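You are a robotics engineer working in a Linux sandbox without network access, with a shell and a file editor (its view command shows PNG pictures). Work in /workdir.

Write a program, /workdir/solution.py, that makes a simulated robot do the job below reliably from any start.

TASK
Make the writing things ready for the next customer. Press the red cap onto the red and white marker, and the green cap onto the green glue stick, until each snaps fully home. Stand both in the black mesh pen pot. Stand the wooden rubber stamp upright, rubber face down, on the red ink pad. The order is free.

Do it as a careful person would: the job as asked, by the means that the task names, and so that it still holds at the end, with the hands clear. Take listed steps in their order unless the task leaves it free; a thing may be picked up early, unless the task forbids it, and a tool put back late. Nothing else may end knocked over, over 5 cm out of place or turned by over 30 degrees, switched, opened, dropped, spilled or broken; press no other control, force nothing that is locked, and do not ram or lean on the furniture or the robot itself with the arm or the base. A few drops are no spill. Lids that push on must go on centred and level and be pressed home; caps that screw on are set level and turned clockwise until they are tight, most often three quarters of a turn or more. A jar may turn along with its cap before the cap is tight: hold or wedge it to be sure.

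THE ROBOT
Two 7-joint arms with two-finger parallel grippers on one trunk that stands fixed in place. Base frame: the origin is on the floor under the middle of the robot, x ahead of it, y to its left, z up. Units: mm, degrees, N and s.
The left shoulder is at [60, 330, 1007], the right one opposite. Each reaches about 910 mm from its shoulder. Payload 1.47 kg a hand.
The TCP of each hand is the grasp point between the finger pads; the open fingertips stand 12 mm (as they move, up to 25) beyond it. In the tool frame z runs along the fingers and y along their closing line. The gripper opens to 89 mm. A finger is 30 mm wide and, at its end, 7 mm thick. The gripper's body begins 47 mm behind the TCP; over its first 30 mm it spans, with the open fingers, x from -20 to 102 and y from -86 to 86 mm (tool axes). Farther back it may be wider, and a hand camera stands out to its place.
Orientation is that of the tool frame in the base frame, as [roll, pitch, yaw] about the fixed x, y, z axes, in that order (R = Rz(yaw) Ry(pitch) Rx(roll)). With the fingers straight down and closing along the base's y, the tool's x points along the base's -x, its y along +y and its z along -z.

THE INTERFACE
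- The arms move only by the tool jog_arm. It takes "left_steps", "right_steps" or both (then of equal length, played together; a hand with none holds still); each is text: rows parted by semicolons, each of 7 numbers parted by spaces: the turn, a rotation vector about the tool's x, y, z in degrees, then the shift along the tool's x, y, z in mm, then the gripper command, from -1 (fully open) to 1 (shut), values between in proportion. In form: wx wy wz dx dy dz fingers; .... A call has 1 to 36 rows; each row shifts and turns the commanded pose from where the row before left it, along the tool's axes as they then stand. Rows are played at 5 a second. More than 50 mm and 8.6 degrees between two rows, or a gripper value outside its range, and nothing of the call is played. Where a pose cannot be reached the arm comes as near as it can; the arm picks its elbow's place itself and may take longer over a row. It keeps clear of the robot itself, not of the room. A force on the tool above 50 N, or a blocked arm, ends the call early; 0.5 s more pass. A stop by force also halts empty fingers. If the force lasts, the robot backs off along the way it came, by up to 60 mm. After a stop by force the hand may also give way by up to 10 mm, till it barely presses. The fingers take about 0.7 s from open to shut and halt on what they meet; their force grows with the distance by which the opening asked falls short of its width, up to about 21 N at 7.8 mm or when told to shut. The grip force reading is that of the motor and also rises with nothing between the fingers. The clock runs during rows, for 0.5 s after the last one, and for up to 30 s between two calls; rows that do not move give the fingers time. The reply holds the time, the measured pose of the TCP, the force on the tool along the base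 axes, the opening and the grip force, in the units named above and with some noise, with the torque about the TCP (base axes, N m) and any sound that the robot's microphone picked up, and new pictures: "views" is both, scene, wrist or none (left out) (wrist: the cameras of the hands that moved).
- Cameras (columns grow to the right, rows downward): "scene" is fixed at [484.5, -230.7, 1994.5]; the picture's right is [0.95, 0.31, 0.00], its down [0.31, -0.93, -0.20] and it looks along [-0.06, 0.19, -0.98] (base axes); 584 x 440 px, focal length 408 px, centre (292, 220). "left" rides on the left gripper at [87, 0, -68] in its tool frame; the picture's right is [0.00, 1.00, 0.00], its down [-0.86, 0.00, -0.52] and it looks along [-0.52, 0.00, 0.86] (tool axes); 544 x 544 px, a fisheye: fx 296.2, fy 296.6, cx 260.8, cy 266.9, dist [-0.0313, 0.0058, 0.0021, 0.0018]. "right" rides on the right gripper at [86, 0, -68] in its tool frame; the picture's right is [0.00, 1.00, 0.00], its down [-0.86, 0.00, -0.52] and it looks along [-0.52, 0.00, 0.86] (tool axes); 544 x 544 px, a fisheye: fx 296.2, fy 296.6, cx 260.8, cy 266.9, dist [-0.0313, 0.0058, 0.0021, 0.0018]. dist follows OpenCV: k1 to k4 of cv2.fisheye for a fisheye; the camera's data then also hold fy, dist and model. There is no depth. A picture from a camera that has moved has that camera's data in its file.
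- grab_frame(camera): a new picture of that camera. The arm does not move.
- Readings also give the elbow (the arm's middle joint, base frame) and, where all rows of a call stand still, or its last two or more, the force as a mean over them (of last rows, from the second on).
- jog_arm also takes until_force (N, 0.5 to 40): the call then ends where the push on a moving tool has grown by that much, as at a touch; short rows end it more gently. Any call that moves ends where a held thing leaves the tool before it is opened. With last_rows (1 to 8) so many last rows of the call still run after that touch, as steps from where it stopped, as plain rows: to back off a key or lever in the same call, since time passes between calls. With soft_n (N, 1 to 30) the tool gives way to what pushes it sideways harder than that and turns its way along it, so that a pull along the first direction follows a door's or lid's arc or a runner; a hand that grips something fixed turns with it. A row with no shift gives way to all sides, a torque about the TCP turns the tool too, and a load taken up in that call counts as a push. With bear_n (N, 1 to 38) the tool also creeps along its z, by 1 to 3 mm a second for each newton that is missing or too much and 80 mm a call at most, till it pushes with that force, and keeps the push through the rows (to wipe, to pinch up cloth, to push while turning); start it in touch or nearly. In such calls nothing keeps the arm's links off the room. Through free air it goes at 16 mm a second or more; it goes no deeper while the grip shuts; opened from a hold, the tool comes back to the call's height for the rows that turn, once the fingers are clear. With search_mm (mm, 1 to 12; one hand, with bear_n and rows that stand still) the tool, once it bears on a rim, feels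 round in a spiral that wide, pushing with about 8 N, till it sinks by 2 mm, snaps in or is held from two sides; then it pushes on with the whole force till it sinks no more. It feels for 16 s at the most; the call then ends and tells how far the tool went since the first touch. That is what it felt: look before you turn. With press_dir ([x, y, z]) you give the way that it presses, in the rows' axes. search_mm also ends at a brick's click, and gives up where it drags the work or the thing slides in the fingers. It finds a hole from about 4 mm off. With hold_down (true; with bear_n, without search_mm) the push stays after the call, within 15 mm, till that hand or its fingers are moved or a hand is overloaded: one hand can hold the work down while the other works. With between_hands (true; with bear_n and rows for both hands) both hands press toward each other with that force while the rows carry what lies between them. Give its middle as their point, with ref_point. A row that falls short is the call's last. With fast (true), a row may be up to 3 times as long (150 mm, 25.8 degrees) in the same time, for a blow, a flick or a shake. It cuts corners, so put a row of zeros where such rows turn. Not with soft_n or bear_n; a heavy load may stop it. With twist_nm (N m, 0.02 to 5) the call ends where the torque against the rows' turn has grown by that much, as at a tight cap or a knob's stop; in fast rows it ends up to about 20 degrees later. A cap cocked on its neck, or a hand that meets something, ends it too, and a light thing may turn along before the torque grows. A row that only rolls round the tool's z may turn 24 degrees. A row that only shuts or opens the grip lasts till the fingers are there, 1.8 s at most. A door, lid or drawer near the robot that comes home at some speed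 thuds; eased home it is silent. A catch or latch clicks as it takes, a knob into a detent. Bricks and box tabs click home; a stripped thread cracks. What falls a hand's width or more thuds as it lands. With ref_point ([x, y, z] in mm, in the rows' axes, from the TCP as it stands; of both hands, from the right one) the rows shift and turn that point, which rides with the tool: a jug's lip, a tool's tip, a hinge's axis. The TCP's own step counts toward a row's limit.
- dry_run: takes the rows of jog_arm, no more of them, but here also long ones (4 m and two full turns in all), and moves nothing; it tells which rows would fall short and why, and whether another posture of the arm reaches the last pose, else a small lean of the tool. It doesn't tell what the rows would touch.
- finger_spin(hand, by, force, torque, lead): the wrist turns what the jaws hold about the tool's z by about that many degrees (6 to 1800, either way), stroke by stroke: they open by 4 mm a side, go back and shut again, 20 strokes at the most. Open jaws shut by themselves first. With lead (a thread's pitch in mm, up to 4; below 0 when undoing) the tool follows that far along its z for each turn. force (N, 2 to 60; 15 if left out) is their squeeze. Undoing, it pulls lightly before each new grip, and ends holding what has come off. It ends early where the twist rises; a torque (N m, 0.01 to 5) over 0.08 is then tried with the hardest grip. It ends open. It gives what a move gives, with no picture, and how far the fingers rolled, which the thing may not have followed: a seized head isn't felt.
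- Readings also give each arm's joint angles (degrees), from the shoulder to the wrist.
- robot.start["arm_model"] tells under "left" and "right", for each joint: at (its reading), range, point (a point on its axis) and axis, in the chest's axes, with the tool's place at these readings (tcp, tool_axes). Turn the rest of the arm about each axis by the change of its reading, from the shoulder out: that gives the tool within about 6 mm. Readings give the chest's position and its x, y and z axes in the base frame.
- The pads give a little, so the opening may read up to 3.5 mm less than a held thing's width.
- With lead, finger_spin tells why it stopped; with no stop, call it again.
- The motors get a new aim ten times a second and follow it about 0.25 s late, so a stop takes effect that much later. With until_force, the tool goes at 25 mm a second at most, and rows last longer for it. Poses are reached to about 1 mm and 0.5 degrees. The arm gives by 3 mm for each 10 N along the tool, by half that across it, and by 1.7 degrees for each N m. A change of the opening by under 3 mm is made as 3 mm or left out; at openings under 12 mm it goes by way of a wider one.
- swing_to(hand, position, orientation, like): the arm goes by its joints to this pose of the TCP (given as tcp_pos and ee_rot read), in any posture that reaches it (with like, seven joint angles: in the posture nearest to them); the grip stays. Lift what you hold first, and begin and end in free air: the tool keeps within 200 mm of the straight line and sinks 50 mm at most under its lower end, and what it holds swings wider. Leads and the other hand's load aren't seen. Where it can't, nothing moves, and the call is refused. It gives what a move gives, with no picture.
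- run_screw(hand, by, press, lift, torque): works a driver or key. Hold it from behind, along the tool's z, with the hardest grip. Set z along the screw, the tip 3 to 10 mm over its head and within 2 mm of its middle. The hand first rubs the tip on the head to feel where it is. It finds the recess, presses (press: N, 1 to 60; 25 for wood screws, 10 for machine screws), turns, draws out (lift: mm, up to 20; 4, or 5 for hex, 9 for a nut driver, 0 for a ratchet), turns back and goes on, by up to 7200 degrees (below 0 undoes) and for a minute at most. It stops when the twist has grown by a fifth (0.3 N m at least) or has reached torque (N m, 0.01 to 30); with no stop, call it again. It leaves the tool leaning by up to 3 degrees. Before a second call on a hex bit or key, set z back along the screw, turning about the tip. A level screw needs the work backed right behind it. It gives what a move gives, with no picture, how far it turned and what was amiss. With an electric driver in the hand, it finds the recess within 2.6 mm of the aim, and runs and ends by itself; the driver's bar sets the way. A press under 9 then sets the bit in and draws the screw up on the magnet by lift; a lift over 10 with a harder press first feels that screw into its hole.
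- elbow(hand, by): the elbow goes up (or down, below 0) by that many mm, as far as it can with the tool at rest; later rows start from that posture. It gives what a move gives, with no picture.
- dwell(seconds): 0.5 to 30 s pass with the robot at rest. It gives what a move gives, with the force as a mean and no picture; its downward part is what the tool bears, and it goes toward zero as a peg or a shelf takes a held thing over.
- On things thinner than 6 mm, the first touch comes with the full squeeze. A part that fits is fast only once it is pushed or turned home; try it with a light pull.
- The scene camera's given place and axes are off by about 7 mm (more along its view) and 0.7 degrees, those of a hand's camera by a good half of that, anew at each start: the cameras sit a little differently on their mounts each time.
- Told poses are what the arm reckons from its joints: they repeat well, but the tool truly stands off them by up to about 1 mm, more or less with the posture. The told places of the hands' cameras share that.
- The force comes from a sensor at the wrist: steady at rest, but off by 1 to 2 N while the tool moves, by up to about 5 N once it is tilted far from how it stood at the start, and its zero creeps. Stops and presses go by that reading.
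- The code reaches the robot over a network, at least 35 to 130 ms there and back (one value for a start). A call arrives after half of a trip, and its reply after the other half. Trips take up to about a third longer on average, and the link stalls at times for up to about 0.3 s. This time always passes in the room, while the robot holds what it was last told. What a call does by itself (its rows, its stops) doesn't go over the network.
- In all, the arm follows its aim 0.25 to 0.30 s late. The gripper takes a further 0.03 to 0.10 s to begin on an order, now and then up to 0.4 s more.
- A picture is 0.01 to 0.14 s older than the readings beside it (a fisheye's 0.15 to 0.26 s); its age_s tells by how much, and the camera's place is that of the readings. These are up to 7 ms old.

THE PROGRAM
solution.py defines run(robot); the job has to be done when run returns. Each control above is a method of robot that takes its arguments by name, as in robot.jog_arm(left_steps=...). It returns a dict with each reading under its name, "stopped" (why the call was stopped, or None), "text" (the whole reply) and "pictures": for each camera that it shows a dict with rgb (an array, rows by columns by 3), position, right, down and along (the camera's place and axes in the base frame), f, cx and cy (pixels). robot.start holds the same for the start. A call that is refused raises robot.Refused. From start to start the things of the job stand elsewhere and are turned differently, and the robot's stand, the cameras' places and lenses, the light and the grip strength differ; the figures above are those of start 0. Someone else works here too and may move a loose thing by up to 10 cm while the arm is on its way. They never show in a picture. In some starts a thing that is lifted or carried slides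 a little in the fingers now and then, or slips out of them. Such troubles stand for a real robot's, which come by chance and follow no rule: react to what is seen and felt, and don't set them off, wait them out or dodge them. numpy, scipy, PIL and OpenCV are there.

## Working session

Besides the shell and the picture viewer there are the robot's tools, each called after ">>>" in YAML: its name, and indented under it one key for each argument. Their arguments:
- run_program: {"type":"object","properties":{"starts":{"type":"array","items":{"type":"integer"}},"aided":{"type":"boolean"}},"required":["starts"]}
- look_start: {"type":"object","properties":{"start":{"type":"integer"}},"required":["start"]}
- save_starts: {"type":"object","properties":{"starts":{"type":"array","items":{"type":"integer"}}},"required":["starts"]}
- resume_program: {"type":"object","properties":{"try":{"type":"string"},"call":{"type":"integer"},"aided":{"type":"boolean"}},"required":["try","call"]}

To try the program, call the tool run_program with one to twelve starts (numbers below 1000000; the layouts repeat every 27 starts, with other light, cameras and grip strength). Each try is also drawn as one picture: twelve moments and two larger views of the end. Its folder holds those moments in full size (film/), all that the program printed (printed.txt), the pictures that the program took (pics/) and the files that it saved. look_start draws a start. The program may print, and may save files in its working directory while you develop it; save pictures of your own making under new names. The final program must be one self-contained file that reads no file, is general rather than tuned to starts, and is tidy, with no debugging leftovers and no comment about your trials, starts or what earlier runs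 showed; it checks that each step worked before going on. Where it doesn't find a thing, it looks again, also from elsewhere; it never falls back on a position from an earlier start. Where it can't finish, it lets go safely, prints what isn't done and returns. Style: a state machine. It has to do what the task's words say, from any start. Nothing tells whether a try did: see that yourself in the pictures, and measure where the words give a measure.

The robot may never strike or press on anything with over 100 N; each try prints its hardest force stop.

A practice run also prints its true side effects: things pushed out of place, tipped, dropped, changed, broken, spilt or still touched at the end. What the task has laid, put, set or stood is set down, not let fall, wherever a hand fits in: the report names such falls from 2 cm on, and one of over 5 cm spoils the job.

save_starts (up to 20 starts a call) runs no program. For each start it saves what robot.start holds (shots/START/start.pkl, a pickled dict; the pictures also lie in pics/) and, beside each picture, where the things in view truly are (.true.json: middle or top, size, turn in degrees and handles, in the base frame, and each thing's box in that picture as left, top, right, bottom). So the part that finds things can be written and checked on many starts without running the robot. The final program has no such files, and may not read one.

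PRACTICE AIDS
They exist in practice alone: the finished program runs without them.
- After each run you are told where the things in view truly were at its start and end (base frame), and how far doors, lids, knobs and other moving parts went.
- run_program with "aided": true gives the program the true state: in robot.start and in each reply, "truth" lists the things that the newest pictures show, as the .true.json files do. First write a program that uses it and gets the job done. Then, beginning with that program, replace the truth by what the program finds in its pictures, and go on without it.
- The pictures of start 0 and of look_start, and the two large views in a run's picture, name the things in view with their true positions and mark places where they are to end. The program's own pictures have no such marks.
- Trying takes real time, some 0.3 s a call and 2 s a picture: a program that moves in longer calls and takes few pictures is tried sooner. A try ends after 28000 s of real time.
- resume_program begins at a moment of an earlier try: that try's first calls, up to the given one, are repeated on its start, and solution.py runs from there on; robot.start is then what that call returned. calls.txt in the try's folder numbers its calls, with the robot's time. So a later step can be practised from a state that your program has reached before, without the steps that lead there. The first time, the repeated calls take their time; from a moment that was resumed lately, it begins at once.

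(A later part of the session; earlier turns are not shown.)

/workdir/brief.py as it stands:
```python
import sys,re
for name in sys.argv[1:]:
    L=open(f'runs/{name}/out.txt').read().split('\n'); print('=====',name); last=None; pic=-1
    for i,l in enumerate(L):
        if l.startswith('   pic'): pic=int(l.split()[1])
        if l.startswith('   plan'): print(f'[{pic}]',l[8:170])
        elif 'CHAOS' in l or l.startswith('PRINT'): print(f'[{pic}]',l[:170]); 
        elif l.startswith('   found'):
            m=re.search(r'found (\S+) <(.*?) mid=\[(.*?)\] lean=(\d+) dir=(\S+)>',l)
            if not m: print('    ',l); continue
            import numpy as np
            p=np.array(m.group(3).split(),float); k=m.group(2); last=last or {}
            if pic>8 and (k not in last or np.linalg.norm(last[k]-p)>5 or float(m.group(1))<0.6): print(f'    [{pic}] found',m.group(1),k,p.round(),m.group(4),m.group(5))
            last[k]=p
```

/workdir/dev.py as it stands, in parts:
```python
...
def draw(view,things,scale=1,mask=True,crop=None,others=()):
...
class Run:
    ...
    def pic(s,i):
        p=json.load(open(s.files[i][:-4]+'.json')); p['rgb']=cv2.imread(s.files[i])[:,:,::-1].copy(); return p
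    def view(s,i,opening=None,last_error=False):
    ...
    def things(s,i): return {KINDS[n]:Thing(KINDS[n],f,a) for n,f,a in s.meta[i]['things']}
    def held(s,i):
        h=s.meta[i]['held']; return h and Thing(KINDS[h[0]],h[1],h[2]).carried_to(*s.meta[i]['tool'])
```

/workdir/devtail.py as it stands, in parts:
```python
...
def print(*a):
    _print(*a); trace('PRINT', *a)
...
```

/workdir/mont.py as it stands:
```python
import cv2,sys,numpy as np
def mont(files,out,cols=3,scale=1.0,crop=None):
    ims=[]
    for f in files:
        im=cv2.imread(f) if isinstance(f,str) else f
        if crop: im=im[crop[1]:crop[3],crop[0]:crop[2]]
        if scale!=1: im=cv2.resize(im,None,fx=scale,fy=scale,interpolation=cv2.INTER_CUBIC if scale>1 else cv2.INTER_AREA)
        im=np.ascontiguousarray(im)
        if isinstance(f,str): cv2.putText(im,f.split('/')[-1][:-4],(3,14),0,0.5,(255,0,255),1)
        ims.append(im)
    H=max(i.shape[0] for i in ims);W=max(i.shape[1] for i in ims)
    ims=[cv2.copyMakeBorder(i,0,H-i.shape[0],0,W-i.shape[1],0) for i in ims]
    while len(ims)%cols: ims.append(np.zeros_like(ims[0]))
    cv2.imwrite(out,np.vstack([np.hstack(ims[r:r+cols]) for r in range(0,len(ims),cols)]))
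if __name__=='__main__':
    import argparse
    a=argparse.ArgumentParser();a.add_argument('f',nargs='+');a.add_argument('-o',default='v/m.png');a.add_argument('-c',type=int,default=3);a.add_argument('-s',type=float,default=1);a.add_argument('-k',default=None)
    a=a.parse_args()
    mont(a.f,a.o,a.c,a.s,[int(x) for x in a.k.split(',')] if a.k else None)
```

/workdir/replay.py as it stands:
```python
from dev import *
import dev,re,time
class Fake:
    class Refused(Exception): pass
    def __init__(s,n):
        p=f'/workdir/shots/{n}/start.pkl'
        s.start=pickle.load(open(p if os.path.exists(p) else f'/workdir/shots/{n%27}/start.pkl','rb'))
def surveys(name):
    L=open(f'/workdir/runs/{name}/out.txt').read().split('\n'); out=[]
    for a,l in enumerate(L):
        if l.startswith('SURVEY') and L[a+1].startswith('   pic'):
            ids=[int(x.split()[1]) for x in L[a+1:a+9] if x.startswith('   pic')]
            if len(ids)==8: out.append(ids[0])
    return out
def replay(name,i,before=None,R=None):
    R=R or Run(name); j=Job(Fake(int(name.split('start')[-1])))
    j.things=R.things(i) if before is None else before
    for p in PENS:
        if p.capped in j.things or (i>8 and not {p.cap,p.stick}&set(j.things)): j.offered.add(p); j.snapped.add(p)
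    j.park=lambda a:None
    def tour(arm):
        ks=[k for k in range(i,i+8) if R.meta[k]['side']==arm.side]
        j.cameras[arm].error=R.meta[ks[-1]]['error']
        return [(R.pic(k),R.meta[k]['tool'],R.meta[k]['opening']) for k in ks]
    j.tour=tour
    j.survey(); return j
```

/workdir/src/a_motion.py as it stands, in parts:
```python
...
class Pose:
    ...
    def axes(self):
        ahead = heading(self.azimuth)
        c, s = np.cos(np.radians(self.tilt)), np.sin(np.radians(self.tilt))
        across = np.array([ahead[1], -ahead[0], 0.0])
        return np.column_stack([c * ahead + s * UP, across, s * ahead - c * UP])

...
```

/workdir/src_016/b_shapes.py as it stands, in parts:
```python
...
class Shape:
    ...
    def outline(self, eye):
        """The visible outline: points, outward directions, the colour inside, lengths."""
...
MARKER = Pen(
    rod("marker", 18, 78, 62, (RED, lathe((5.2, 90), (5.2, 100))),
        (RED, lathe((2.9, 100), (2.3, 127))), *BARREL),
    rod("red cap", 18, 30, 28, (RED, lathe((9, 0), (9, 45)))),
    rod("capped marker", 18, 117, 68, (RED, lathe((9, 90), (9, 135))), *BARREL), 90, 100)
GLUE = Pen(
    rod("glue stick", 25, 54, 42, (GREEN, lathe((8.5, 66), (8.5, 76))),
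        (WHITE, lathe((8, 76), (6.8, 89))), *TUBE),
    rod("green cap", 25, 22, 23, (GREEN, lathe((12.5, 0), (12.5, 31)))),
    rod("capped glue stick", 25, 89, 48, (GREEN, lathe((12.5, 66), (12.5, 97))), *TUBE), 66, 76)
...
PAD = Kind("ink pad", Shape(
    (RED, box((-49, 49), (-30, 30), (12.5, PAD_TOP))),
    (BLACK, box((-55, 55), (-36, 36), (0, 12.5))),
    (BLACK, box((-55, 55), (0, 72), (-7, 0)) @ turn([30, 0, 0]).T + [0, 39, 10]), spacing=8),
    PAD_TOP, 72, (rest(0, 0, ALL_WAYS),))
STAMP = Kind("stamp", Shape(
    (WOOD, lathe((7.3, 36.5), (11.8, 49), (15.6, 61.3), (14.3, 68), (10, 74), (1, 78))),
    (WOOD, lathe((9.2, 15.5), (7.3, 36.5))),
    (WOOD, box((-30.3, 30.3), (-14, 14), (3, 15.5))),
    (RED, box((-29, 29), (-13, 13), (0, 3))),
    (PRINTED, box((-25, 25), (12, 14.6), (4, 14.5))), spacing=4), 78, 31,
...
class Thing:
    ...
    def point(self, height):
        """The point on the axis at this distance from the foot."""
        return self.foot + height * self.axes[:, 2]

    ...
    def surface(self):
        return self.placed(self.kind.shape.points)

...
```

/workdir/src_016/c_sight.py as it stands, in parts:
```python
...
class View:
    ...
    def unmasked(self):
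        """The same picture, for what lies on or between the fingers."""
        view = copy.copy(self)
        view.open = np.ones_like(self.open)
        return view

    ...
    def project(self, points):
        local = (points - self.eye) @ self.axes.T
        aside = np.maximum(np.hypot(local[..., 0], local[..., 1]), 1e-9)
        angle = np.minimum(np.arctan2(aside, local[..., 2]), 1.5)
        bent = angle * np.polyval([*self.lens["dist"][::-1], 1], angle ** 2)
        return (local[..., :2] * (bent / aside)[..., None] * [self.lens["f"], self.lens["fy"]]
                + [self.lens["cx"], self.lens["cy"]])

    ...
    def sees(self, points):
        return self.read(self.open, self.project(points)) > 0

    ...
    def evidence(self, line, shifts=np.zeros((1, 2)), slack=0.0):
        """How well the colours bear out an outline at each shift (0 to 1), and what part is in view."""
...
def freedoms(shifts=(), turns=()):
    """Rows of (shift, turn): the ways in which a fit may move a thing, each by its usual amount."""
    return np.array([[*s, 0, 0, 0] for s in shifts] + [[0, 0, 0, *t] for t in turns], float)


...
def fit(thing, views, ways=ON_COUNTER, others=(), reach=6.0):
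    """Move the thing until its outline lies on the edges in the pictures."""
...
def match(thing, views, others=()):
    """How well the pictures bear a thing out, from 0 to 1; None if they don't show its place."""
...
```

```bash
cd /workdir; python3 brief.py 017_start4{1,2,3,4,8,9} 017_start5{0,1} | grep -v "upend=False leeway=8 w=[0-9]* .*XXX" | cut -c1-150 | grep -v "cost=.*->\(pen pot\|ink pad\|marker\|glue stick\) "; grep -v "pic\|options\|camera" runs/017_start40/out.txt | sed -n '22,44p' | cut -c1-150
```

```text
===== 017_start41
[15]    CHAOS drop <green cap mid=[ 414.4 -233.5 1035.8] lean=0 dir=-42>
[15] PRINT Starting over from a fresh look: the held thing left the tool (practice).
    [23] found 0.81 stamp [601. -21. 963.] 0 25
    [23] found 0.83 green cap [ 524. -280.  926.] 0 4
[23] cost=19 right green cap->None upend=True leeway=8 w=25 take=([ 529.8 -266.9  940.2] az=66 tilt=-30) put=([ 410.8 -285.7  936.7] az=69 tilt=60) 1
[28] cost=13 right green cap->None upend=True leeway=8 w=25 take=([ 418.9 -257.7  939.3] az=-111 tilt=45) put=([ 429.  -261.4  939.5] az=39 tilt=-45) 
[42] cost=14 right marker->None upend=True leeway=8 w=18 take=([381.3 149.3 939.4] az=-1 tilt=45) put=([375.4 147.8 978.6] az=145 tilt=-45) 1
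    [64] found 0.98 capped marker [392. -82. 982.] 0 8
    [64] found 0.82 capped glue stick [416. -67. 962.] 0 -3
[64] PRINT The writing things are ready.
===== 017_start42
[10]    CHAOS drop <stamp mid=[ 687.5  -27.9 1017.3] lean=0 dir=-3>
[10] PRINT Starting over from a fresh look: the held thing left the tool (practice).
    [18] found 0.75 stamp [651.  76. 931.] 108 85
[18] cost=55 left stamp->None upend=False leeway=2 w=31 take=([653.1  98.1 933.6] az=-95 tilt=0) put=([449.1 -88.  935. ] az=-47 tilt=0) 1
[21] PRINT Starting over from a fresh look: the left arm stopped: stopped in row 10 (left hand): the held thing left the tool; the commanded pose is n
    [29] found 0.63 stamp [ 435. -142.  925.] 88 -158
[29] cost=22 left stamp->None upend=True leeway=8 w=31 take=([ 409.  -152.2  937.1] az=22 tilt=60) put=([ 407.5 -134.6  977.4] az=-142 tilt=-28) 1
[48] cost=12 left marker->None upend=True leeway=8 w=18 take=([431.9 100.  939.4] az=-0 tilt=45) put=([414.5  67.7 978.6] az=-94 tilt=-45) 1
[56]    CHAOS drop <red cap mid=[ 417.4  120.7 1081.7] lean=0 dir=-80>
[56] PRINT Starting over from a fresh look: the held thing left the tool (practice).
    [64] found 0.80 stamp [ 657. -117.  963.] 0 -17
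    [64] found 0.74 red cap [417. 115. 932.] 0 -6
    [64] found 0.87 marker [416.  88. 974.] 0 -3
    [64] found 0.95 capped glue stick [553.  18. 962.] 0 4
    [81] found 0.98 capped marker [528.   4. 982.] 0 -5
[81] PRINT The writing things are ready.
===== 017_start43
[15]    CHAOS drop <green cap mid=[ 451.6 -379.4 1035.5] lean=0 dir=-149>
[15] PRINT Starting over from a fresh look: the held thing left the tool (practice).
    [23] found 0.78 stamp [ 550. -182.  963.] 0 77
    [23] found 0.81 green cap [ 432. -300.  922.] 90 104
[23] cost=26 right green cap->None upend=False leeway=8 w=25 take=([ 434.1 -307.4  935.8] az=104 tilt=0) put=([ 552.5 -320.2  935.8] az=1 tilt=0) 1
[28] cost=38 right green cap->None upend=True leeway=8 w=25 take=([ 546.4 -333.4  939.3] az=1 tilt=45) put=([ 568.8 -329.7  939.5] az=58 tilt=-45) 1
[42] cost=11 left marker->None upend=True leeway=8 w=18 take=([431.5  99.4 939.4] az=-0 tilt=45) put=([458.1  97.4 978.6] az=28 tilt=-45) 1
    [64] found 0.97 capped marker [384. -95. 982.] 0 1
    [64] found 0.81 capped glue stick [409. -80. 962.] 0 -6
[64] PRINT The writing things are ready.
===== 017_start44
[11] PRINT Starting over from a fresh look: the green cap seems to have been moved.
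[34] cost=13 left marker->None upend=True leeway=8 w=18 take=([431.7 149.2 939.4] az=-1 tilt=45) put=([433.4 146.6 978.6] az=31 tilt=-45) 1
[42]    CHAOS drop <red cap mid=[ 419.7  242.1 1082.3] lean=0 dir=7>
[42] PRINT Starting over from a fresh look: the held thing left the tool (practice).
    [50] found 0.78 stamp [ 532. -138.  963.] 0 104
    [50] found 0.91 red cap [474. 205. 919.] 90 -33
    [50] found 0.97 marker [418. 136. 974.] 0 0
    [50] found 0.87 capped glue stick [531.  44. 962.] 0 0
[50] cost=16 left red cap->None upend=False leeway=8 w=45 take=([473.9 204.9 935.9] az=57 tilt=0) put=([512.  256.  935.9] az=-9 tilt=0) 1
[55] cost=13 left red cap->None upend=True leeway=8 w=18 take=([510.9 244.4 939.4] az=81 tilt=45) put=([519.2 236.9 944.6] az=-69 tilt=-45) 3
[67]    CHAOS drop <capped marker mid=[ 470.    90.9 1098.9] lean=0 dir=-8>
[67] PRINT Starting over from a fresh look: the held thing left the tool (practice).
    [75] found 0.40 ink pad [ 530. -130.  917.] 0 -86
    [75] found 0.61 stamp [ 533. -143.  949.] 0 103
    [75] found 0.94 capped marker [473.  90. 978.] 0 1
    [88] found 0.71 ink pad [ 531. -138.  917.] 0 -87
    [88] found 0.81 stamp [ 531. -139.  963.] 0 104
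    [88] found 0.98 capped marker [506.  58. 982.] 0 -7
[88] PRINT The writing things are ready.
===== 017_start48
[19]    CHAOS drop <capped glue stick mid=[ 494.6 -286.6 1055.2] lean=0 dir=1>
[19] PRINT Starting over from a fresh look: the held thing left the tool (practice).
    [27] found 0.79 stamp [617.  64. 963.] 0 -78
    [27] found 0.90 capped glue stick [ 455. -288.  922.] 90 -176
[27] cost=19 right capped glue stick->None upend=False leeway=8 w=25 take=([ 449.8 -288.9  939.5] az=4 tilt=20) put=([ 482.4 -272.8  939.5] az=8 tilt=
[30] PRINT Starting over from a fresh look: the right arm stopped: stopped in row 7 (right hand): the held thing left the tool; the commanded pose is 
[38] cost=4 right capped glue stick->None upend=False leeway=8 w=25 take=([ 453.9 -291.3  935.8] az=4 tilt=0) put=([ 488.5 -296.   935.8] az=5 tilt=0)
[43] cost=7 right capped glue stick->None upend=True leeway=8 w=25 take=([ 482.4 -296.6  939.3] az=4 tilt=45) put=([ 501.8 -286.5  964.5] az=35 tilt=-
[47] PRINT Starting over from a fresh look: the capped glue stick has shifted in the fingers.
    [55] found 0.89 capped glue stick [ 492. -296.  922.] 90 -176
[55] cost=12 right capped glue stick->None upend=True leeway=8 w=25 take=([ 485.6 -296.5  939.3] az=4 tilt=45) put=([ 455.7 -278.1  964.5] az=-21 tilt
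[65] cost=10 left marker->None upend=True leeway=8 w=18 take=([431.3 149.2 939.4] az=-0 tilt=45) put=([436.4 136.5 978.6] az=1 tilt=-45) 1
    [87] found 0.97 capped marker [377. -68. 982.] 0 -6
    [87] found 0.83 capped glue stick [392. -40. 962.] 0 -8
[87] PRINT The writing things are ready.
===== 017_start49
[15]    CHAOS drop <green cap mid=[ 494.6 -214.5 1036.9] lean=0 dir=-8>
[15] PRINT Starting over from a fresh look: the held thing left the tool (practice).
    [23] found 0.79 stamp [690. -54. 963.] 0 3
    [23] found 0.91 green cap [ 490. -216.  926.] 0 2
[32] cost=16 left marker->None upend=True leeway=8 w=18 take=([481.9 150.  939.4] az=0 tilt=45) put=([455.2 117.6 978.6] az=-116 tilt=-45) 1
[40]    CHAOS drop <red cap mid=[ 469.9  250.3 1056.2] lean=0 dir=-15>
[40] PRINT Starting over from a fresh look: the held thing left the tool (practice).
    [48] found 0.93 marker [464. 136. 974.] 0 1
    [48] found 0.92 capped glue stick [590.  73. 962.] 0 4
    [65] found 0.95 capped marker [560.  69. 982.] 0 6
    [65] found 0.82 capped glue stick [598.  78. 965.] 14 -144
[65] PRINT The writing things are ready.
===== 017_start50
[19]    CHAOS drop <capped glue stick mid=[ 536.8 -270.8 1031.4] lean=0 dir=4>
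[19] PRINT Starting over from a fresh look: the held thing left the tool (practice).
    [27] found 0.82 stamp [ 773. -136.  963.] 0 78
    [27] found 0.86 capped glue stick [ 536. -271.  958.] 0 -0
[32] cost=19 left marker->None upend=True leeway=8 w=18 take=([430.8 149.4 939.4] az=-0 tilt=45) put=([518.3 203.4 978.6] az=72 tilt=-45) 1
[35]    CHAOS drop <marker mid=[461.6 168.3 990.9] lean=50 dir=-149>
[35] PRINT Starting over from a fresh look: the held thing left the tool (practice).
    [43] found 0.81 marker [442. 158. 919.] 90 -148
    [43] found 0.93 capped glue stick [471.  55. 962.] 0 -1
[43] cost=35 left marker->None upend=False leeway=8 w=18 take=([445.6 160.5 939.5] az=-148 tilt=20) put=([512.9 179.6 939.5] az=102 tilt=20) 1
[48] cost=20 left marker->None upend=True leeway=8 w=18 take=([509.9 188.8 936.7] az=-78 tilt=60) put=([517.5 200.9 981.3] az=72 tilt=-30) 1
    [70] found 0.97 capped marker [454.  25. 982.] 0 -14
[70] PRINT The writing things are ready.
===== 017_start51
[10]    CHAOS drop <stamp mid=[ 600.1 -168.9 1016.4] lean=0 dir=38>
[10] PRINT Starting over from a fresh look: the held thing left the tool (practice).
    [18] found 0.65 stamp [585. -97. 925.] 88 111
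[18] cost=31 left stamp->None upend=True leeway=8 w=31 take=([574.8 -70.  939.6] az=-68 tilt=45) put=([475.7 -12.9 978.6] az=-158 tilt=-43) 1
[37] cost=54 right marker->None upend=False leeway=8 w=18 take=([391.  100.9 939.5] az=180 tilt=20) put=([465.4 107.7 939.5] az=108 tilt=20) 1
[42] cost=12 left marker->None upend=True leeway=8 w=18 take=([464.8 116.7 939.4] az=-72 tilt=45) put=([473.7 129.9 978.6] az=62 tilt=-45) 1
[54]    CHAOS drop <capped marker mid=[ 463.1  110.6 1073. ] lean=0 dir=-140>
[54] PRINT Starting over from a fresh look: the held thing left the tool (practice).
    [62] found 0.82 stamp [ 506. -158.  963.] 0 57
    [62] found 0.94 capped marker [563. 150. 919.] 90 18
    [62] found 0.89 capped glue stick [353.  17. 962.] 0 -4
[62] cost=39 right capped marker->None upend=False leeway=8 w=18 take=([560.6 149.4 939.5] az=18 tilt=20) put=([512.8 157.6 939.5] az=107 tilt=20) 1
[67] cost=11 left capped marker->None upend=True leeway=8 w=18 take=([510.3 167.2 939.4] az=-73 tilt=45) put=([515.3 139.9 984.6] az=-81 tilt=-45) 1
    [85] found 0.98 capped marker [330.  31. 982.] 0 9
[85] PRINT The writing things are ready.
   found 0.78 <marker mid=[436.7 150.4 919. ] lean=90 dir=180>
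   found 0.85 <green cap mid=[ 430.7 -199.2  925.5] lean=0 dir=1>
   found 0.87 <glue stick mid=[ 447.8 -292.6  954.5] lean=0 dir=-0>
CHOOSE t=158 right ([ 400. -430. 1250.] az=-15 tilt=31)
   plan cost=137 right stamp->None upend=False leeway=8 w=29 take=([ 844.1 -153.1  953.8] az=31 tilt=40) put=([ 567.  -257.   955.2] az=102 tilt=40) 1
TAKE t=158 right ([ 400. -430. 1250.] az=-15 tilt=31)
   refit stamp 0.92 [-1.6 -0.4  0. ]
CARRY t=194 right ([ 842.7 -153.9 1015.9] az=31 tilt=40)
   change stamp 0.00 30.00
SET_DOWN t=199 right ([ 567.  -257.1  986.1] az=102 tilt=40)
   touch False -12.00 [-0.2 -0.1  0.3]
CARRY t=204 right ([ 567.  -257.1  986.1] az=102 tilt=40)
   change stamp 0.00 30.00
SET_DOWN t=208 right ([ 567.  -257.1  986.1] az=102 tilt=40)
   touch False -12.00 [ 0.  -0.5 -0.3]
CARRY t=213 right ([ 567.  -257.1  986.1] az=102 tilt=40)
   change stamp 0.01 30.00
SET_DOWN t=220 right ([ 567.  -257.1  986.1] az=102 tilt=40)
   touch False -12.00 [-0.1 -0.4  0. ]
PRINT Starting over from a fresh look: the stamp did not come to rest as expected.
RECOVER t=225 right ([ 567.  -257.1  986.1] az=102 tilt=40)
SURVEY t=238 right ([ 836.9 -155.2 1100. ] az=31 tilt=40)
   found 0.91 <pen pot mid=[411.5 -35.5 959. ] lean=0 dir=7>
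```

View /workdir/runs/017_start40/film.png

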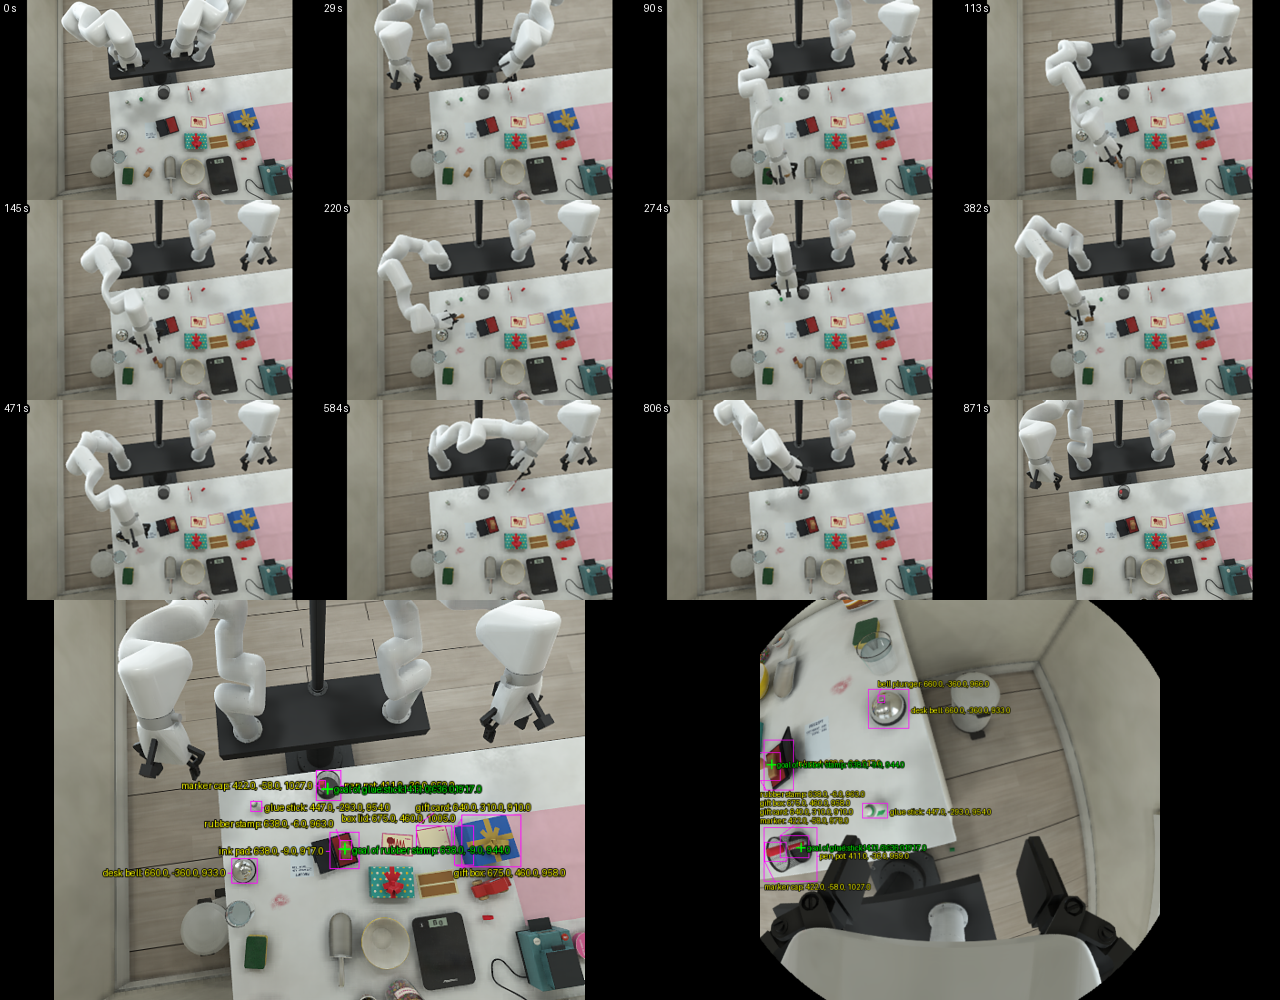

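```bash
cd /workdir; grep -v "pic\|options\|camera\|found" runs/017_start47/out.txt | cut -c1-130 | sed -n '9,140p'; tail -5 runs/017_start47/printed.txt; ls runs/017_start47
```

```text
SET_DOWN t=111 right ([ 668.6  -73.2 1051.1] az=53 tilt=24)
   touch True 0.30 [0.9 0.3 0.8]
   refit stamp 0.96 [0.5 0.9 0. ]
CHOOSE t=120 right ([ 668.6  -73.2 1047.1] az=53 tilt=24)
   plan cost=4 right green cap->glue stick upend=False leeway=8 w=25 take=([ 429.1 -200.2  944. ] az=19 tilt=0) put=([ 518.2   56.
TAKE t=120 right ([ 668.6  -73.2 1047.1] az=53 tilt=24)
   refit green cap 0.92 [0.6 0.6 0. ]
CARRY t=140 right ([ 429.6 -199.6  994. ] az=19 tilt=0)
   change green cap 0.00 24.30
   refit glue stick 0.90 [ 0.9 -0.2  0. ]
SET_DOWN t=148 right ([ 518.7   56.9 1054.7] az=-50 tilt=0)
   touch False 0.00 [0.  0.5 0. ]
SEAT t=152 right ([ 518.7   56.9 1021.2] az=-50 tilt=0)
   seat 24.80
   seat 24.80
PRESS t=163 right ([519.2  56.4 990. ] az=40 tilt=0)
   cap top -0.40 [0.4 0.4 0.7]
   pressed snap -1.70 [-1.6 -1.8 13.4]
CHOOSE t=176 right ([ 519.2   56.4 1053.5] az=40 tilt=0)
   plan cost=15 right capped glue stick->pen pot upend=False leeway=8 w=25 take=([ 519.2   56.4 1011. ] az=40 tilt=0) put=([ 411.5
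TAKE t=176 right ([ 519.2   56.4 1053.5] az=40 tilt=0)
   refit capped glue stick 0.78 [-0.6  2.1  0. ]
CARRY t=195 right ([ 518.6   58.5 1061. ] az=40 tilt=0)
   CHAOS drop <capped glue stick mid=[ 491.8   54.9 1078.5] lean=0 dir=20>
PRINT Starting over from a fresh look: the held thing left the tool (practice).
RECOVER t=198 right ([ 431.    62.  1131.3] az=35 tilt=0)
SURVEY t=200 right ([ 431.    62.  1131.3] az=35 tilt=0)
CHOOSE t=246 right ([ 400. -430. 1250.] az=-15 tilt=31)
   plan cost=22 left capped glue stick->None upend=False leeway=8 w=25 take=([533.4  87.2 935.8] az=38 tilt=0) put=([512.3 -31.6 9
TAKE t=246 left ([ 400.  430. 1250.] az=15 tilt=31)
   refit capped glue stick 0.99 [0.3 0.4 0. ]
CARRY t=290 left ([533.7  87.6 985.8] az=37 tilt=0)
   change capped glue stick 0.00 24.80
SET_DOWN t=300 left ([512.7 -31.1 967.9] az=-129 tilt=0)
   touch True 0.60 [ 0.1 -0.1  0.8]
   refit capped glue stick 0.99 [ 4.5 -3.3  0. ]
CHOOSE t=307 left ([512.7 -31.1 985.9] az=-129 tilt=0)
   plan cost=12 right capped glue stick->None upend=True leeway=8 w=25 take=([512.3 -40.5 936.7] az=51 tilt=60) put=([524.4 -62.8 
TAKE t=316 right ([ 400. -430. 1250.] az=-15 tilt=31)
   refit capped glue stick 0.98 [-0.9  0.5  0. ]
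CARRY t=335 right ([511.4 -40.  986.7] az=52 tilt=60)
   change capped glue stick 0.00 24.80
SET_DOWN t=342 right ([524.4 -62.8 997. ] az=-29 tilt=-30)
   touch True -1.19 [0.3 1.2 0.6]
   refit capped glue stick 0.79 [-0.1  0.6  0. ]
CHOOSE t=352 right ([ 524.4  -62.8 1100. ] az=-29 tilt=0)
   plan cost=16 left capped glue stick->pen pot upend=False leeway=8 w=25 take=([ 511.9  -55.4 1011. ] az=-40 tilt=0) put=([ 411.6
TAKE t=360 left ([ 400.  430. 1250.] az=15 tilt=31)
   refit capped glue stick 0.95 [-0.6  0.4  0. ]
CARRY t=378 left ([ 511.3  -54.9 1061. ] az=-40 tilt=0)
   change capped glue stick 0.00 24.30
   refit pen pot 0.91 [ 0.7 -0.   0. ]
SET_DOWN t=385 left ([ 412.5   57.7 1130.8] az=-38 tilt=0)
   touch True -0.10 [0.  0.  0.8]
   refit capped glue stick 0.96 [ 0.1 -0.6  0. ]
CHOOSE t=398 left ([ 412.5   57.7 1064.8] az=-38 tilt=0)
   plan cost=52 left marker->None upend=False leeway=8 w=18 take=([442.6 149.3 939.8] az=-180 tilt=40) put=([510.5 190.8 939.8] az
TAKE t=398 left ([ 412.5   57.7 1064.8] az=-38 tilt=0)
   refit marker 0.99 [0.1 0.1 0. ]
CARRY t=423 left ([442.7 149.4 989.8] az=-180 tilt=40)
   change marker 0.00 17.60
SET_DOWN t=432 left ([510.5 190.9 971.8] az=-78 tilt=40)
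   touch True -0.40 [0.2 0.  0.4]
   refit marker 0.99 [ 0.3 -1.   0. ]
CHOOSE t=440 left ([510.5 190.9 989.8] az=-78 tilt=40)
   plan cost=14 right marker->None upend=True leeway=8 w=18 take=([513.4 178.1 939.4] az=102 tilt=45) put=([492.  188.  978.6] az=
TAKE t=447 right ([ 400. -430. 1250.] az=-15 tilt=31)
   refit marker 0.96 [-0.7  0.8  0. ]
CARRY t=468 right ([512.7 178.8 989.4] az=102 tilt=45)
PRINT Starting over from a fresh look: the right arm fell short.
RECOVER t=470 right ([ 500.9  181.8 1009.8] az=133 tilt=3)
SURVEY t=483 right ([ 512.7  178.8 1100. ] az=102 tilt=45)
CHOOSE t=528 right ([ 400. -430. 1250.] az=-15 tilt=31)
   plan cost=14 left marker->None upend=True leeway=8 w=18 take=([512.8 179.2 939.4] az=101 tilt=45) put=([516.3 164.1 978.6] az=-
TAKE t=528 left ([ 400.  430. 1250.] az=15 tilt=31)
   refit marker 0.96 [ 0.2 -0.5  0. ]
CARRY t=559 left ([513.  178.7 989.4] az=102 tilt=45)
   change marker 0.00 17.60
SET_DOWN t=567 left ([ 516.4  163.6 1011.1] az=-78 tilt=-45)
   touch True 0.60 [0.2 0.3 1. ]
   refit marker 0.99 [-0.3  0.3  0. ]
CHOOSE t=578 left ([ 516.4  163.6 1100. ] az=-78 tilt=0)
   plan cost=4 left red cap->marker upend=False leeway=8 w=18 take=([419.5 249.4 952. ] az=-13 tilt=0) put=([ 511.7  184.3 1053.5]
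TAKE t=578 left ([ 516.4  163.6 1100. ] az=-78 tilt=0)
   refit red cap 0.99 [0.3 0.2 0. ]
CARRY t=598 left ([ 419.7  249.6 1002. ] az=-13 tilt=0)
   CHAOS drop <red cap mid=[ 427.4  245.2 1082.2] lean=0 dir=-7>
PRINT Starting over from a fresh look: the held thing left the tool (practice).
RECOVER t=601 left ([ 448.   229.4 1101.6] az=-42 tilt=0)
SURVEY t=603 left ([ 448.   229.4 1101.6] az=-42 tilt=0)
CHOOSE t=648 left ([ 400.  430. 1250.] az=15 tilt=31)
   plan cost=10 left red cap->marker upend=False leeway=8 w=18 take=([425.7 243.8 951.7] az=-13 tilt=12) put=([ 508.8  184.4 1053.
TAKE t=648 left ([ 400.  430. 1250.] az=15 tilt=31)
   refit red cap 0.99 [0.  0.3 0. ]
CARRY t=682 left ([ 425.7  244.1 1001.7] az=-13 tilt=12)
   change red cap 0.00 17.60
   refit marker 0.98 [-0.3  0.7  0. ]
SET_DOWN t=689 left ([ 508.6  185.1 1100.4] az=-18 tilt=12)
   touch False 0.00 [ 0.2 -0.3 -0.3]
SEAT t=694 left ([ 508.6  185.1 1052.9] az=-18 tilt=12)
   seat 18.10
   seat 18.10
PRESS t=705 left ([ 510.9  184.3 1014. ] az=72 tilt=0)
   cap top 1.00 [0.1 0.  0.5]
   pressed snap -0.70 [-0.8 -0.7 19.7]
CHOOSE t=719 left ([ 510.9  184.3 1091.5] az=72 tilt=0)
   plan cost=2 left capped marker->pen pot upend=False leeway=8 w=18 take=([ 510.9  184.3 1039. ] az=-18 tilt=0) put=([ 386.4   71
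TAKE t=719 left ([ 510.9  184.3 1091.5] az=72 tilt=0)
   refit capped marker 0.99 [ 0.3 -0.2  0. ]
CARRY t=740 left ([ 511.2  184.2 1090. ] az=-18 tilt=0)
   change capped marker 0.00 17.30
   refit pen pot 0.91 [1.2 0.4 0. ]
SET_DOWN t=747 left ([ 387.3   72.3 1158.7] az=-38 tilt=0)
   touch True 0.10 [ 0.3 -0.3  0.5]
   refit capped marker 0.99 [-0.7 -0.4  0. ]
CHOOSE t=759 left ([ 387.3   72.3 1094. ] az=-38 tilt=0)
SURVEY t=759 left ([ 387.3   72.3 1094. ] az=-38 tilt=0)
CHOOSE t=804 left ([ 400.  430. 1250.] az=15 tilt=31)
REPORT t=804 left ([ 400.  430. 1250.] az=15 tilt=31)
PRINT The writing things are ready.
Starting over from a fresh look: the held thing left the tool (practice).
Starting over from a fresh look: the right arm fell short.
Starting over from a fresh look: the held thing left the tool (practice).
The writing things are ready.
calls.txt
film
film.png
out.txt
pics
printed.txt
shots.pkl
solution.py
```

```bash
cd /workdir; cat > t.py <<'EOF'
from dev import *
ims=[]
for name,i,k in (('017_start44',11,GLUE.cap),('017_start46',26,MARKER.stick),('017_start40',20,STAMP),('017_start40',22,None),('017_start40',34,STAMP),('017_start44',70,PAD)):
    R=Run(name); v=R.view(i); T=R.things(i if k is not PAD else 60); th=T[k] if k else R.held(i)
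    oth=[t for t in T.values() if t is not th]+([R.held(i)] if R.held(i) and k else [])
    print(name,i,match(th,[v],oth),v.outline(th,oth).size,v.evidence(v.outline(th,oth)))
    ims.append(draw(v,[th],scale=2,crop=(v.project(th.middle),110),others=oth))
cv2.imwrite('v/m.png',np.vstack([np.hstack(ims[:3]),np.hstack(ims[3:])]))
EOF
python3 t.py
```

```text
017_start44 11 None 3.3608676839963514 (array([0.]), array([1.]))
017_start46 26 None 14.207206813834228 (array([0.]), array([0.29]))
017_start40 20 0.752952071963582 603.1084909025445 (array([0.75]), array([1.]))
017_start40 22 0.8631418127488159 923.6609850248511 (array([0.86]), array([0.76]))
017_start40 34 0.6751268628811706 606.1448478910158 (array([0.68]), array([1.]))
017_start44 70 0.37751038037166085 743.1286748679706 (array([0.38]), array([1.]))
```

View /workdir/v/m.png

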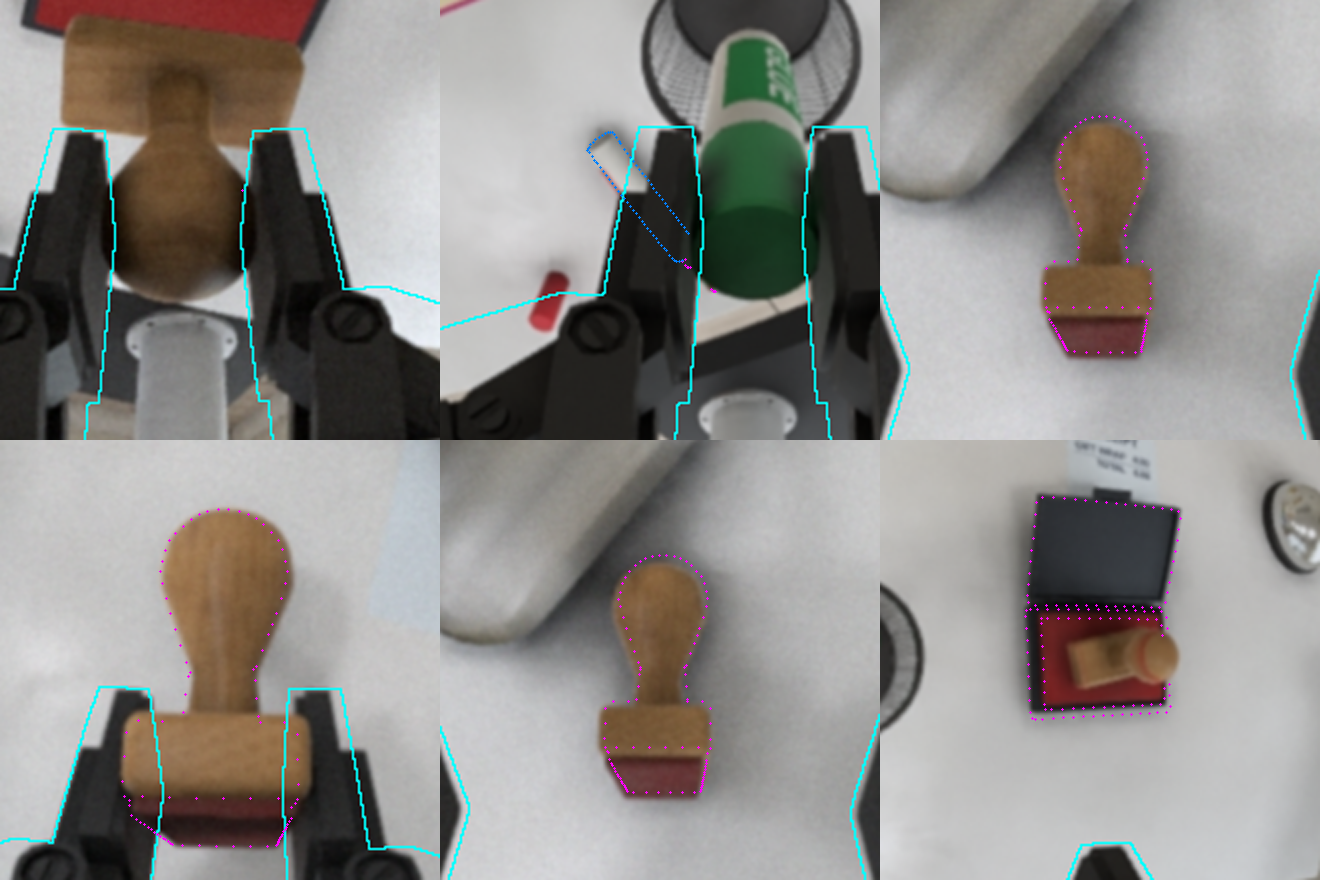

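```bash
cd /workdir; awk '$0 ~ /(19[89]|20[0-9])\.[0-9]/' runs/017_start40/calls.txt | cut -c1-420 | head -20; head -3 runs/017_start40/calls.txt | cut -c1-300
```

```text
99 198.4 s dwell
100 198.5 s grab_frame
101 199.3 s jog_arm
102 202.5 s jog_arm
103 204.4 s jog_arm
104 205.2 s jog_arm
105 206.2 s jog_arm
106 207.3 s dwell
107 207.3 s grab_frame
108 208.2 s jog_arm
1 0.8 s jog_arm
2 7.4 s jog_arm
3 8.3 s jog_arm
```

```bash
cd /workdir; cp solution.py sol_keep.py; cat > solution.py <<'EOF'
import numpy as np
from scipy.spatial.transform import Rotation
def run(robot):
    r=robot.start
    def show(r): print(r['right_tcp_pos'],r['right_ee_rot'],r['right_contact_force'],r['right_joint angles'],r.get('stopped'))
    show(r)
    R=Rotation.from_euler('xyz',r['right_ee_rot'],degrees=True).as_matrix(); d=R.T@[0,0,-3.5]
    for i in range(5):
        r=robot.jog_arm(right_steps='; '.join(['0 0 0 %.2f %.2f %.2f 1'%tuple(d)]*3),until_force=3); show(r)
        if r['stopped']: break
    print(r['text'][:900])
EOF
```

```text
(no output)
```

>>> resume_program:
  try: "017_start40"
  call: 101

```text
start 40: the program ran to its end; ended at 205 s after 5 calls; force stops 0; side effects: stamp tipped; stamp is still touched; picture: runs/018_start40/film.png
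truly, at the start (base frame, mm): marker middle [437.0, 150.0, 919.0], turned -90.0 degrees; pen pot middle [411.0, -36.0, 959.0], turned -97.0 degrees; glue stick middle [447.0, -293.0, 954.0], turned -94.0 degrees; rubber stamp middle [919.0, -211.0, 949.0], turned -44.0 degrees; ink pad middle [638.0, -9.0, 917.0], turned -171.0 degrees; glue stick cap middle [430.0, -200.0, 925.0], turned -90.0 degrees; marker cap middle [420.0, 250.0, 932.0], turned -90.0 degrees
truly, at the end (base frame, mm): marker middle [437.0, 150.0, 919.0], turned -90.0 degrees; pen pot middle [411.0, -36.0, 959.0], turned -97.0 degrees; glue stick middle [447.0, -293.0, 954.0], turned -94.0 degrees; rubber stamp middle [559.0, -223.0, 932.0], turned 101.0 degrees; ink pad middle [638.0, -9.0, 917.0], turned -171.0 degrees; receipt card middle [655.0, -160.0, 910.0], turned -94.0 degrees; desk bell middle [660.0, -360.0, 933.0], turned -90.0 degrees; glue stick cap middle [430.0, -200.0, 925.0], turned -90.0 degrees; ink pad lid middle [649.0, -80.0, 936.0], turned to 150.0 degrees (shut 0.0, open 150.0); top right unit drawer middle [577.0, -120.0, 780.0], slid to 0.0 (shut 0.0, open 475.0); tumbler middle [790.0, -370.0, 956.0], turned -90.0 degrees; second right unit drawer middle [577.0, -120.0, 636.0], slid to 0.0 (shut 0.0, open 475.0); sponge middle [920.0, -340.0, 926.0]; marker cap middle [420.0, 250.0, 932.0], turned -90.0 degrees; box lid middle [675.0, 460.0, 1005.0], turned -86.0 degrees; gift box middle [675.0, 460.0, 958.0], turned -86.0 degrees
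truly, parts that move: candy scale tare button slides from 0 (shut) to 2 (open) mm: -0 at the start, -0 to -0 on the way, -0 at the end; toy car front wheels turns from 0 (shut) to 360 (open) degrees: -0 at the start, -0 to -0 on the way, -0 at the end; ink pad lid turns from 0 (shut) to 150 (open) degrees: 150 at the start, 150 to 150 on the way, 150 at the end; top right unit drawer slides from 0 (shut) to 475 (open) mm: 0 at the start, 0 to 0 on the way, 0 at the end; second right unit drawer slides from 0 (shut) to 475 (open) mm: 0 at the start, 0 to 0 on the way, 0 at the end
[566.9, -257.4, 985.9] [-179.7, -40.0, 101.9] [0.0, -0.4, 0.0] [-66.0, 37.4, 74.1, 100.9, 4.1, 72.4, -97.4] None
[566.9, -257.3, 974.8] [-179.7, -40.0, 101.9] [-0.2, -0.2, -0.2] [-65.6, 38.0, 73.4, 101.9, 3.6, 71.2, -97.8] None
[567.5, -256.6, 965.1] [-179.7, -40.0, 101.9] [-0.1, -0.2, -0.3] [-65.1, 38.6, 72.7, 102.7, 3.2, 69.9, -98.2] None
[567.1, -256.7, 954.1] [-179.7, -40.0, 101.9] [0.0, -0.4, 0.5] [-64.8, 39.2, 72.0, 103.6, 2.8, 68.6, -98.6] None
[566.8, -256.6, 944.7] [-179.8, -40.0, 102.0] [0.1, -0.3, 1.8] [-64.6, 39.7, 71.3, 104.5, 2.5, 67.4, -99.1] None
[566.7, -256.8, 944.7] [-179.7, -40.0, 101.9] [0.0, -0.5, 1.0] [-64.6, 39.7, 71.3, 104.5, 2.5, 67.5, -99.1] stopped in row 2 (right hand): the force on the tool changed by as much as was asked; the commanded pose now lies on the row's line, as far along as the tool got
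time_s: 205.2
left_tcp_pos: [398.9, 430.7, 1250.0]
left_ee_rot: [179.8, -30.7, 15.3]
left_contact_force: [-0.4, 0.2, 0.3]
left_ft_torque: [-0.01, -0.04, -0.02]
left_grip_width: 88.8
left_finger_force: 0.1
left_joint angles: [-23.6, -40.7, 3.2, 116.3, 5.2, 73.8, -5.5]
left_elbow: [-76.9, 266.8, 1263.0]
right_tcp_pos: [566.7, -256.8, 944.7]
right_ee_rot: [-179.7, -40.0, 101.9]
right_contact_force: [0.0, -0.5, 1.0]
right_ft_torque: [0.05, -0.01, -0.02]
right_grip_width: 30.0
right_finger_force: 25.9
right_joint angles: [-64.6, 39.7, 71.3, 104.5, 2.5, 67.5, -99.1]
right_elbow: [190.8, -489.0, 1222.1]
right joints allow a turn about the tool's z of: [290.0, -120.0]
chest position: [-0.1, -0.1, 1007.0]
chest axes: [[1.0, 0.0, 0.0], [0.0, 1.0, 0.0], [0.0, 0.0, 1.0]]
stopped in row 2 (right hand): the force on the tool changed by as much as was asked; the commanded pose now lies on the row's lin
```

```bash
cd /workdir; cp sol_keep.py solution.py; grep -n "touch" runs/017_start40/out.txt | head -6; cat > t.py <<'EOF'
from replay import *
FREE=freedoms(10*np.eye(3),10*np.eye(3))
ims=[]
for name,i in (('017_start40',11),('017_start42',11)):
    R=Run(name); j=replay(name,i,R=R); th=j.things[STAMP]
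    V=[j.cameras[[a for a in j.arms if a.side==R.meta[k]['side']][0]].view((R.pic(k),R.meta[k]['tool'],R.meta[k]['opening'])) for k in range(i,i+10)]
    f=fit(fit(th,V,FREE,reach=8),V,FREE)
    print(th.middle,th.lean,match(th,V),'->',f.middle,f.lean,f.axes[:,0],f.surface[:,2].min(),match(f,V))
    ims+=[draw(v,[f],scale=3,crop=(v.project(f.middle),45)) for v in V if v.sees(f.middle)][-5:]
cv2.imwrite('v/m.png',np.vstack([np.hstack(ims[:5]),np.hstack(ims[5:10])]))
EOF
python3 t.py
```

```text
69:   touch False -12.00 [-0.2 -0.1  0.3]
74:   touch False -12.00 [ 0.  -0.5 -0.3]
79:   touch False -12.00 [-0.1 -0.4  0. ]
119:   touch True -3.98 [0.  0.1 0.8]
133:   touch True 2.35 [-0.8 -0.1  0.1]
148:   touch True -0.60 [-0.5 -0.2  0.7]
[ 873.05 -135.88  930.95] 108.00000000000001 0.6567465090807214 -> [ 872.11 -135.95  932.1 ] 108.21403513665817 [-0.27 -0.16 -0.95] 909.668101419974 0.631694110329288
[651.31  76.36 930.95] 108.0 0.7978876425230643 -> [650.81  76.08 933.56] 107.50490074926033 [0.03 0.3  0.95] 911.389448881674 0.7994569246753415
```

View /workdir/v/m.png

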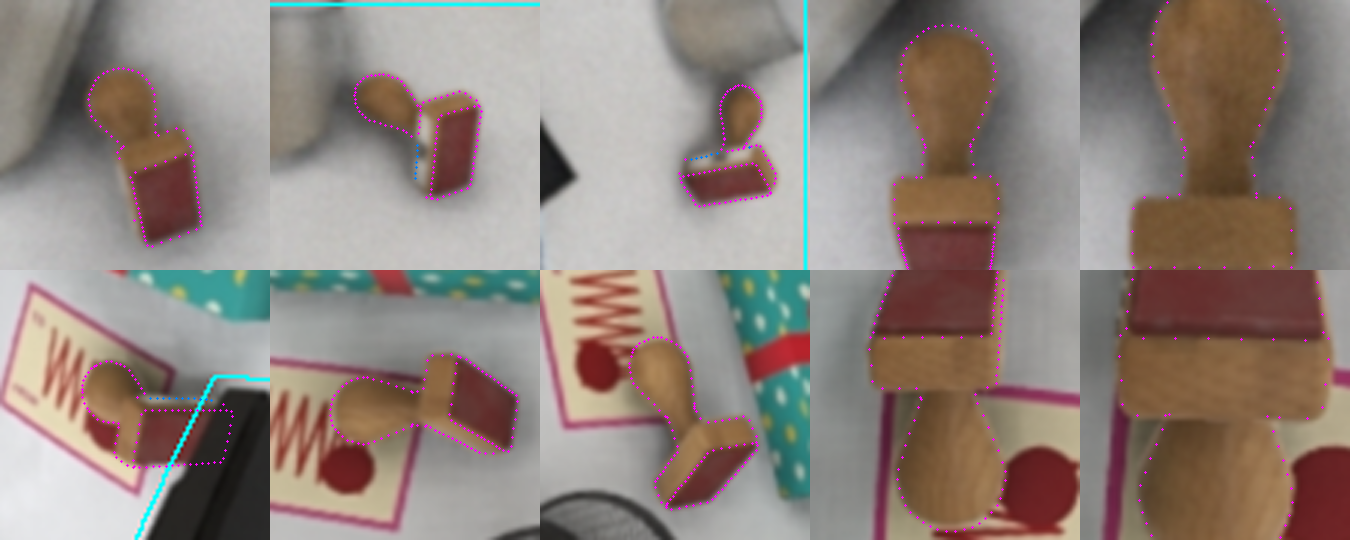

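```bash
cd /workdir; cat > t.py <<'EOF'
from dev import *
R=Run('017_start40'); ims=[]
for i in (21,22,23,35,36,37):
    v=R.view(i); th=R.held(i) or R.things(i)[STAMP]; print(i,R.meta[i]['tool'][0],R.meta[i]['opening'],th.middle,th.lean,th.surface[:,2].min())
    ims.append(draw(v.unmasked(),[th],scale=2,crop=(v.project(th.point(25)),110)))
cv2.imwrite('v/m.png',np.vstack([np.hstack(ims[:3]),np.hstack(ims[3:])]))
EOF
python3 t.py
```

```text
21 [ 842.5 -153.7  952.7] 30.0 [ 871.4  -136.12  930.89] 108.09994026935165 908.4988241636395
22 [ 566.8 -257.5  986. ] 30.0 [ 559.62 -224.41  964.25] 107.99946351652022 941.8959745464641
23 [ 566.8 -257.   986. ] 30.0 [ 559.62 -223.91  964.25] 107.99946351652022 941.8959745464641
35 [ 844.6 -153.1  952.8] 30.0 [ 872.93 -135.81  930.95] 108.00000000000001 908.595246297265
36 [ 574.6 -265.5  985.6] 30.0 [ 559.88 -295.25  963.75] 107.99976156239374 941.3955683005995
37 [ 574.4 -266.9  994.2] 30.0 [ 559.57 -295.48  964.07] 107.99976156239374 941.7175555635829
```

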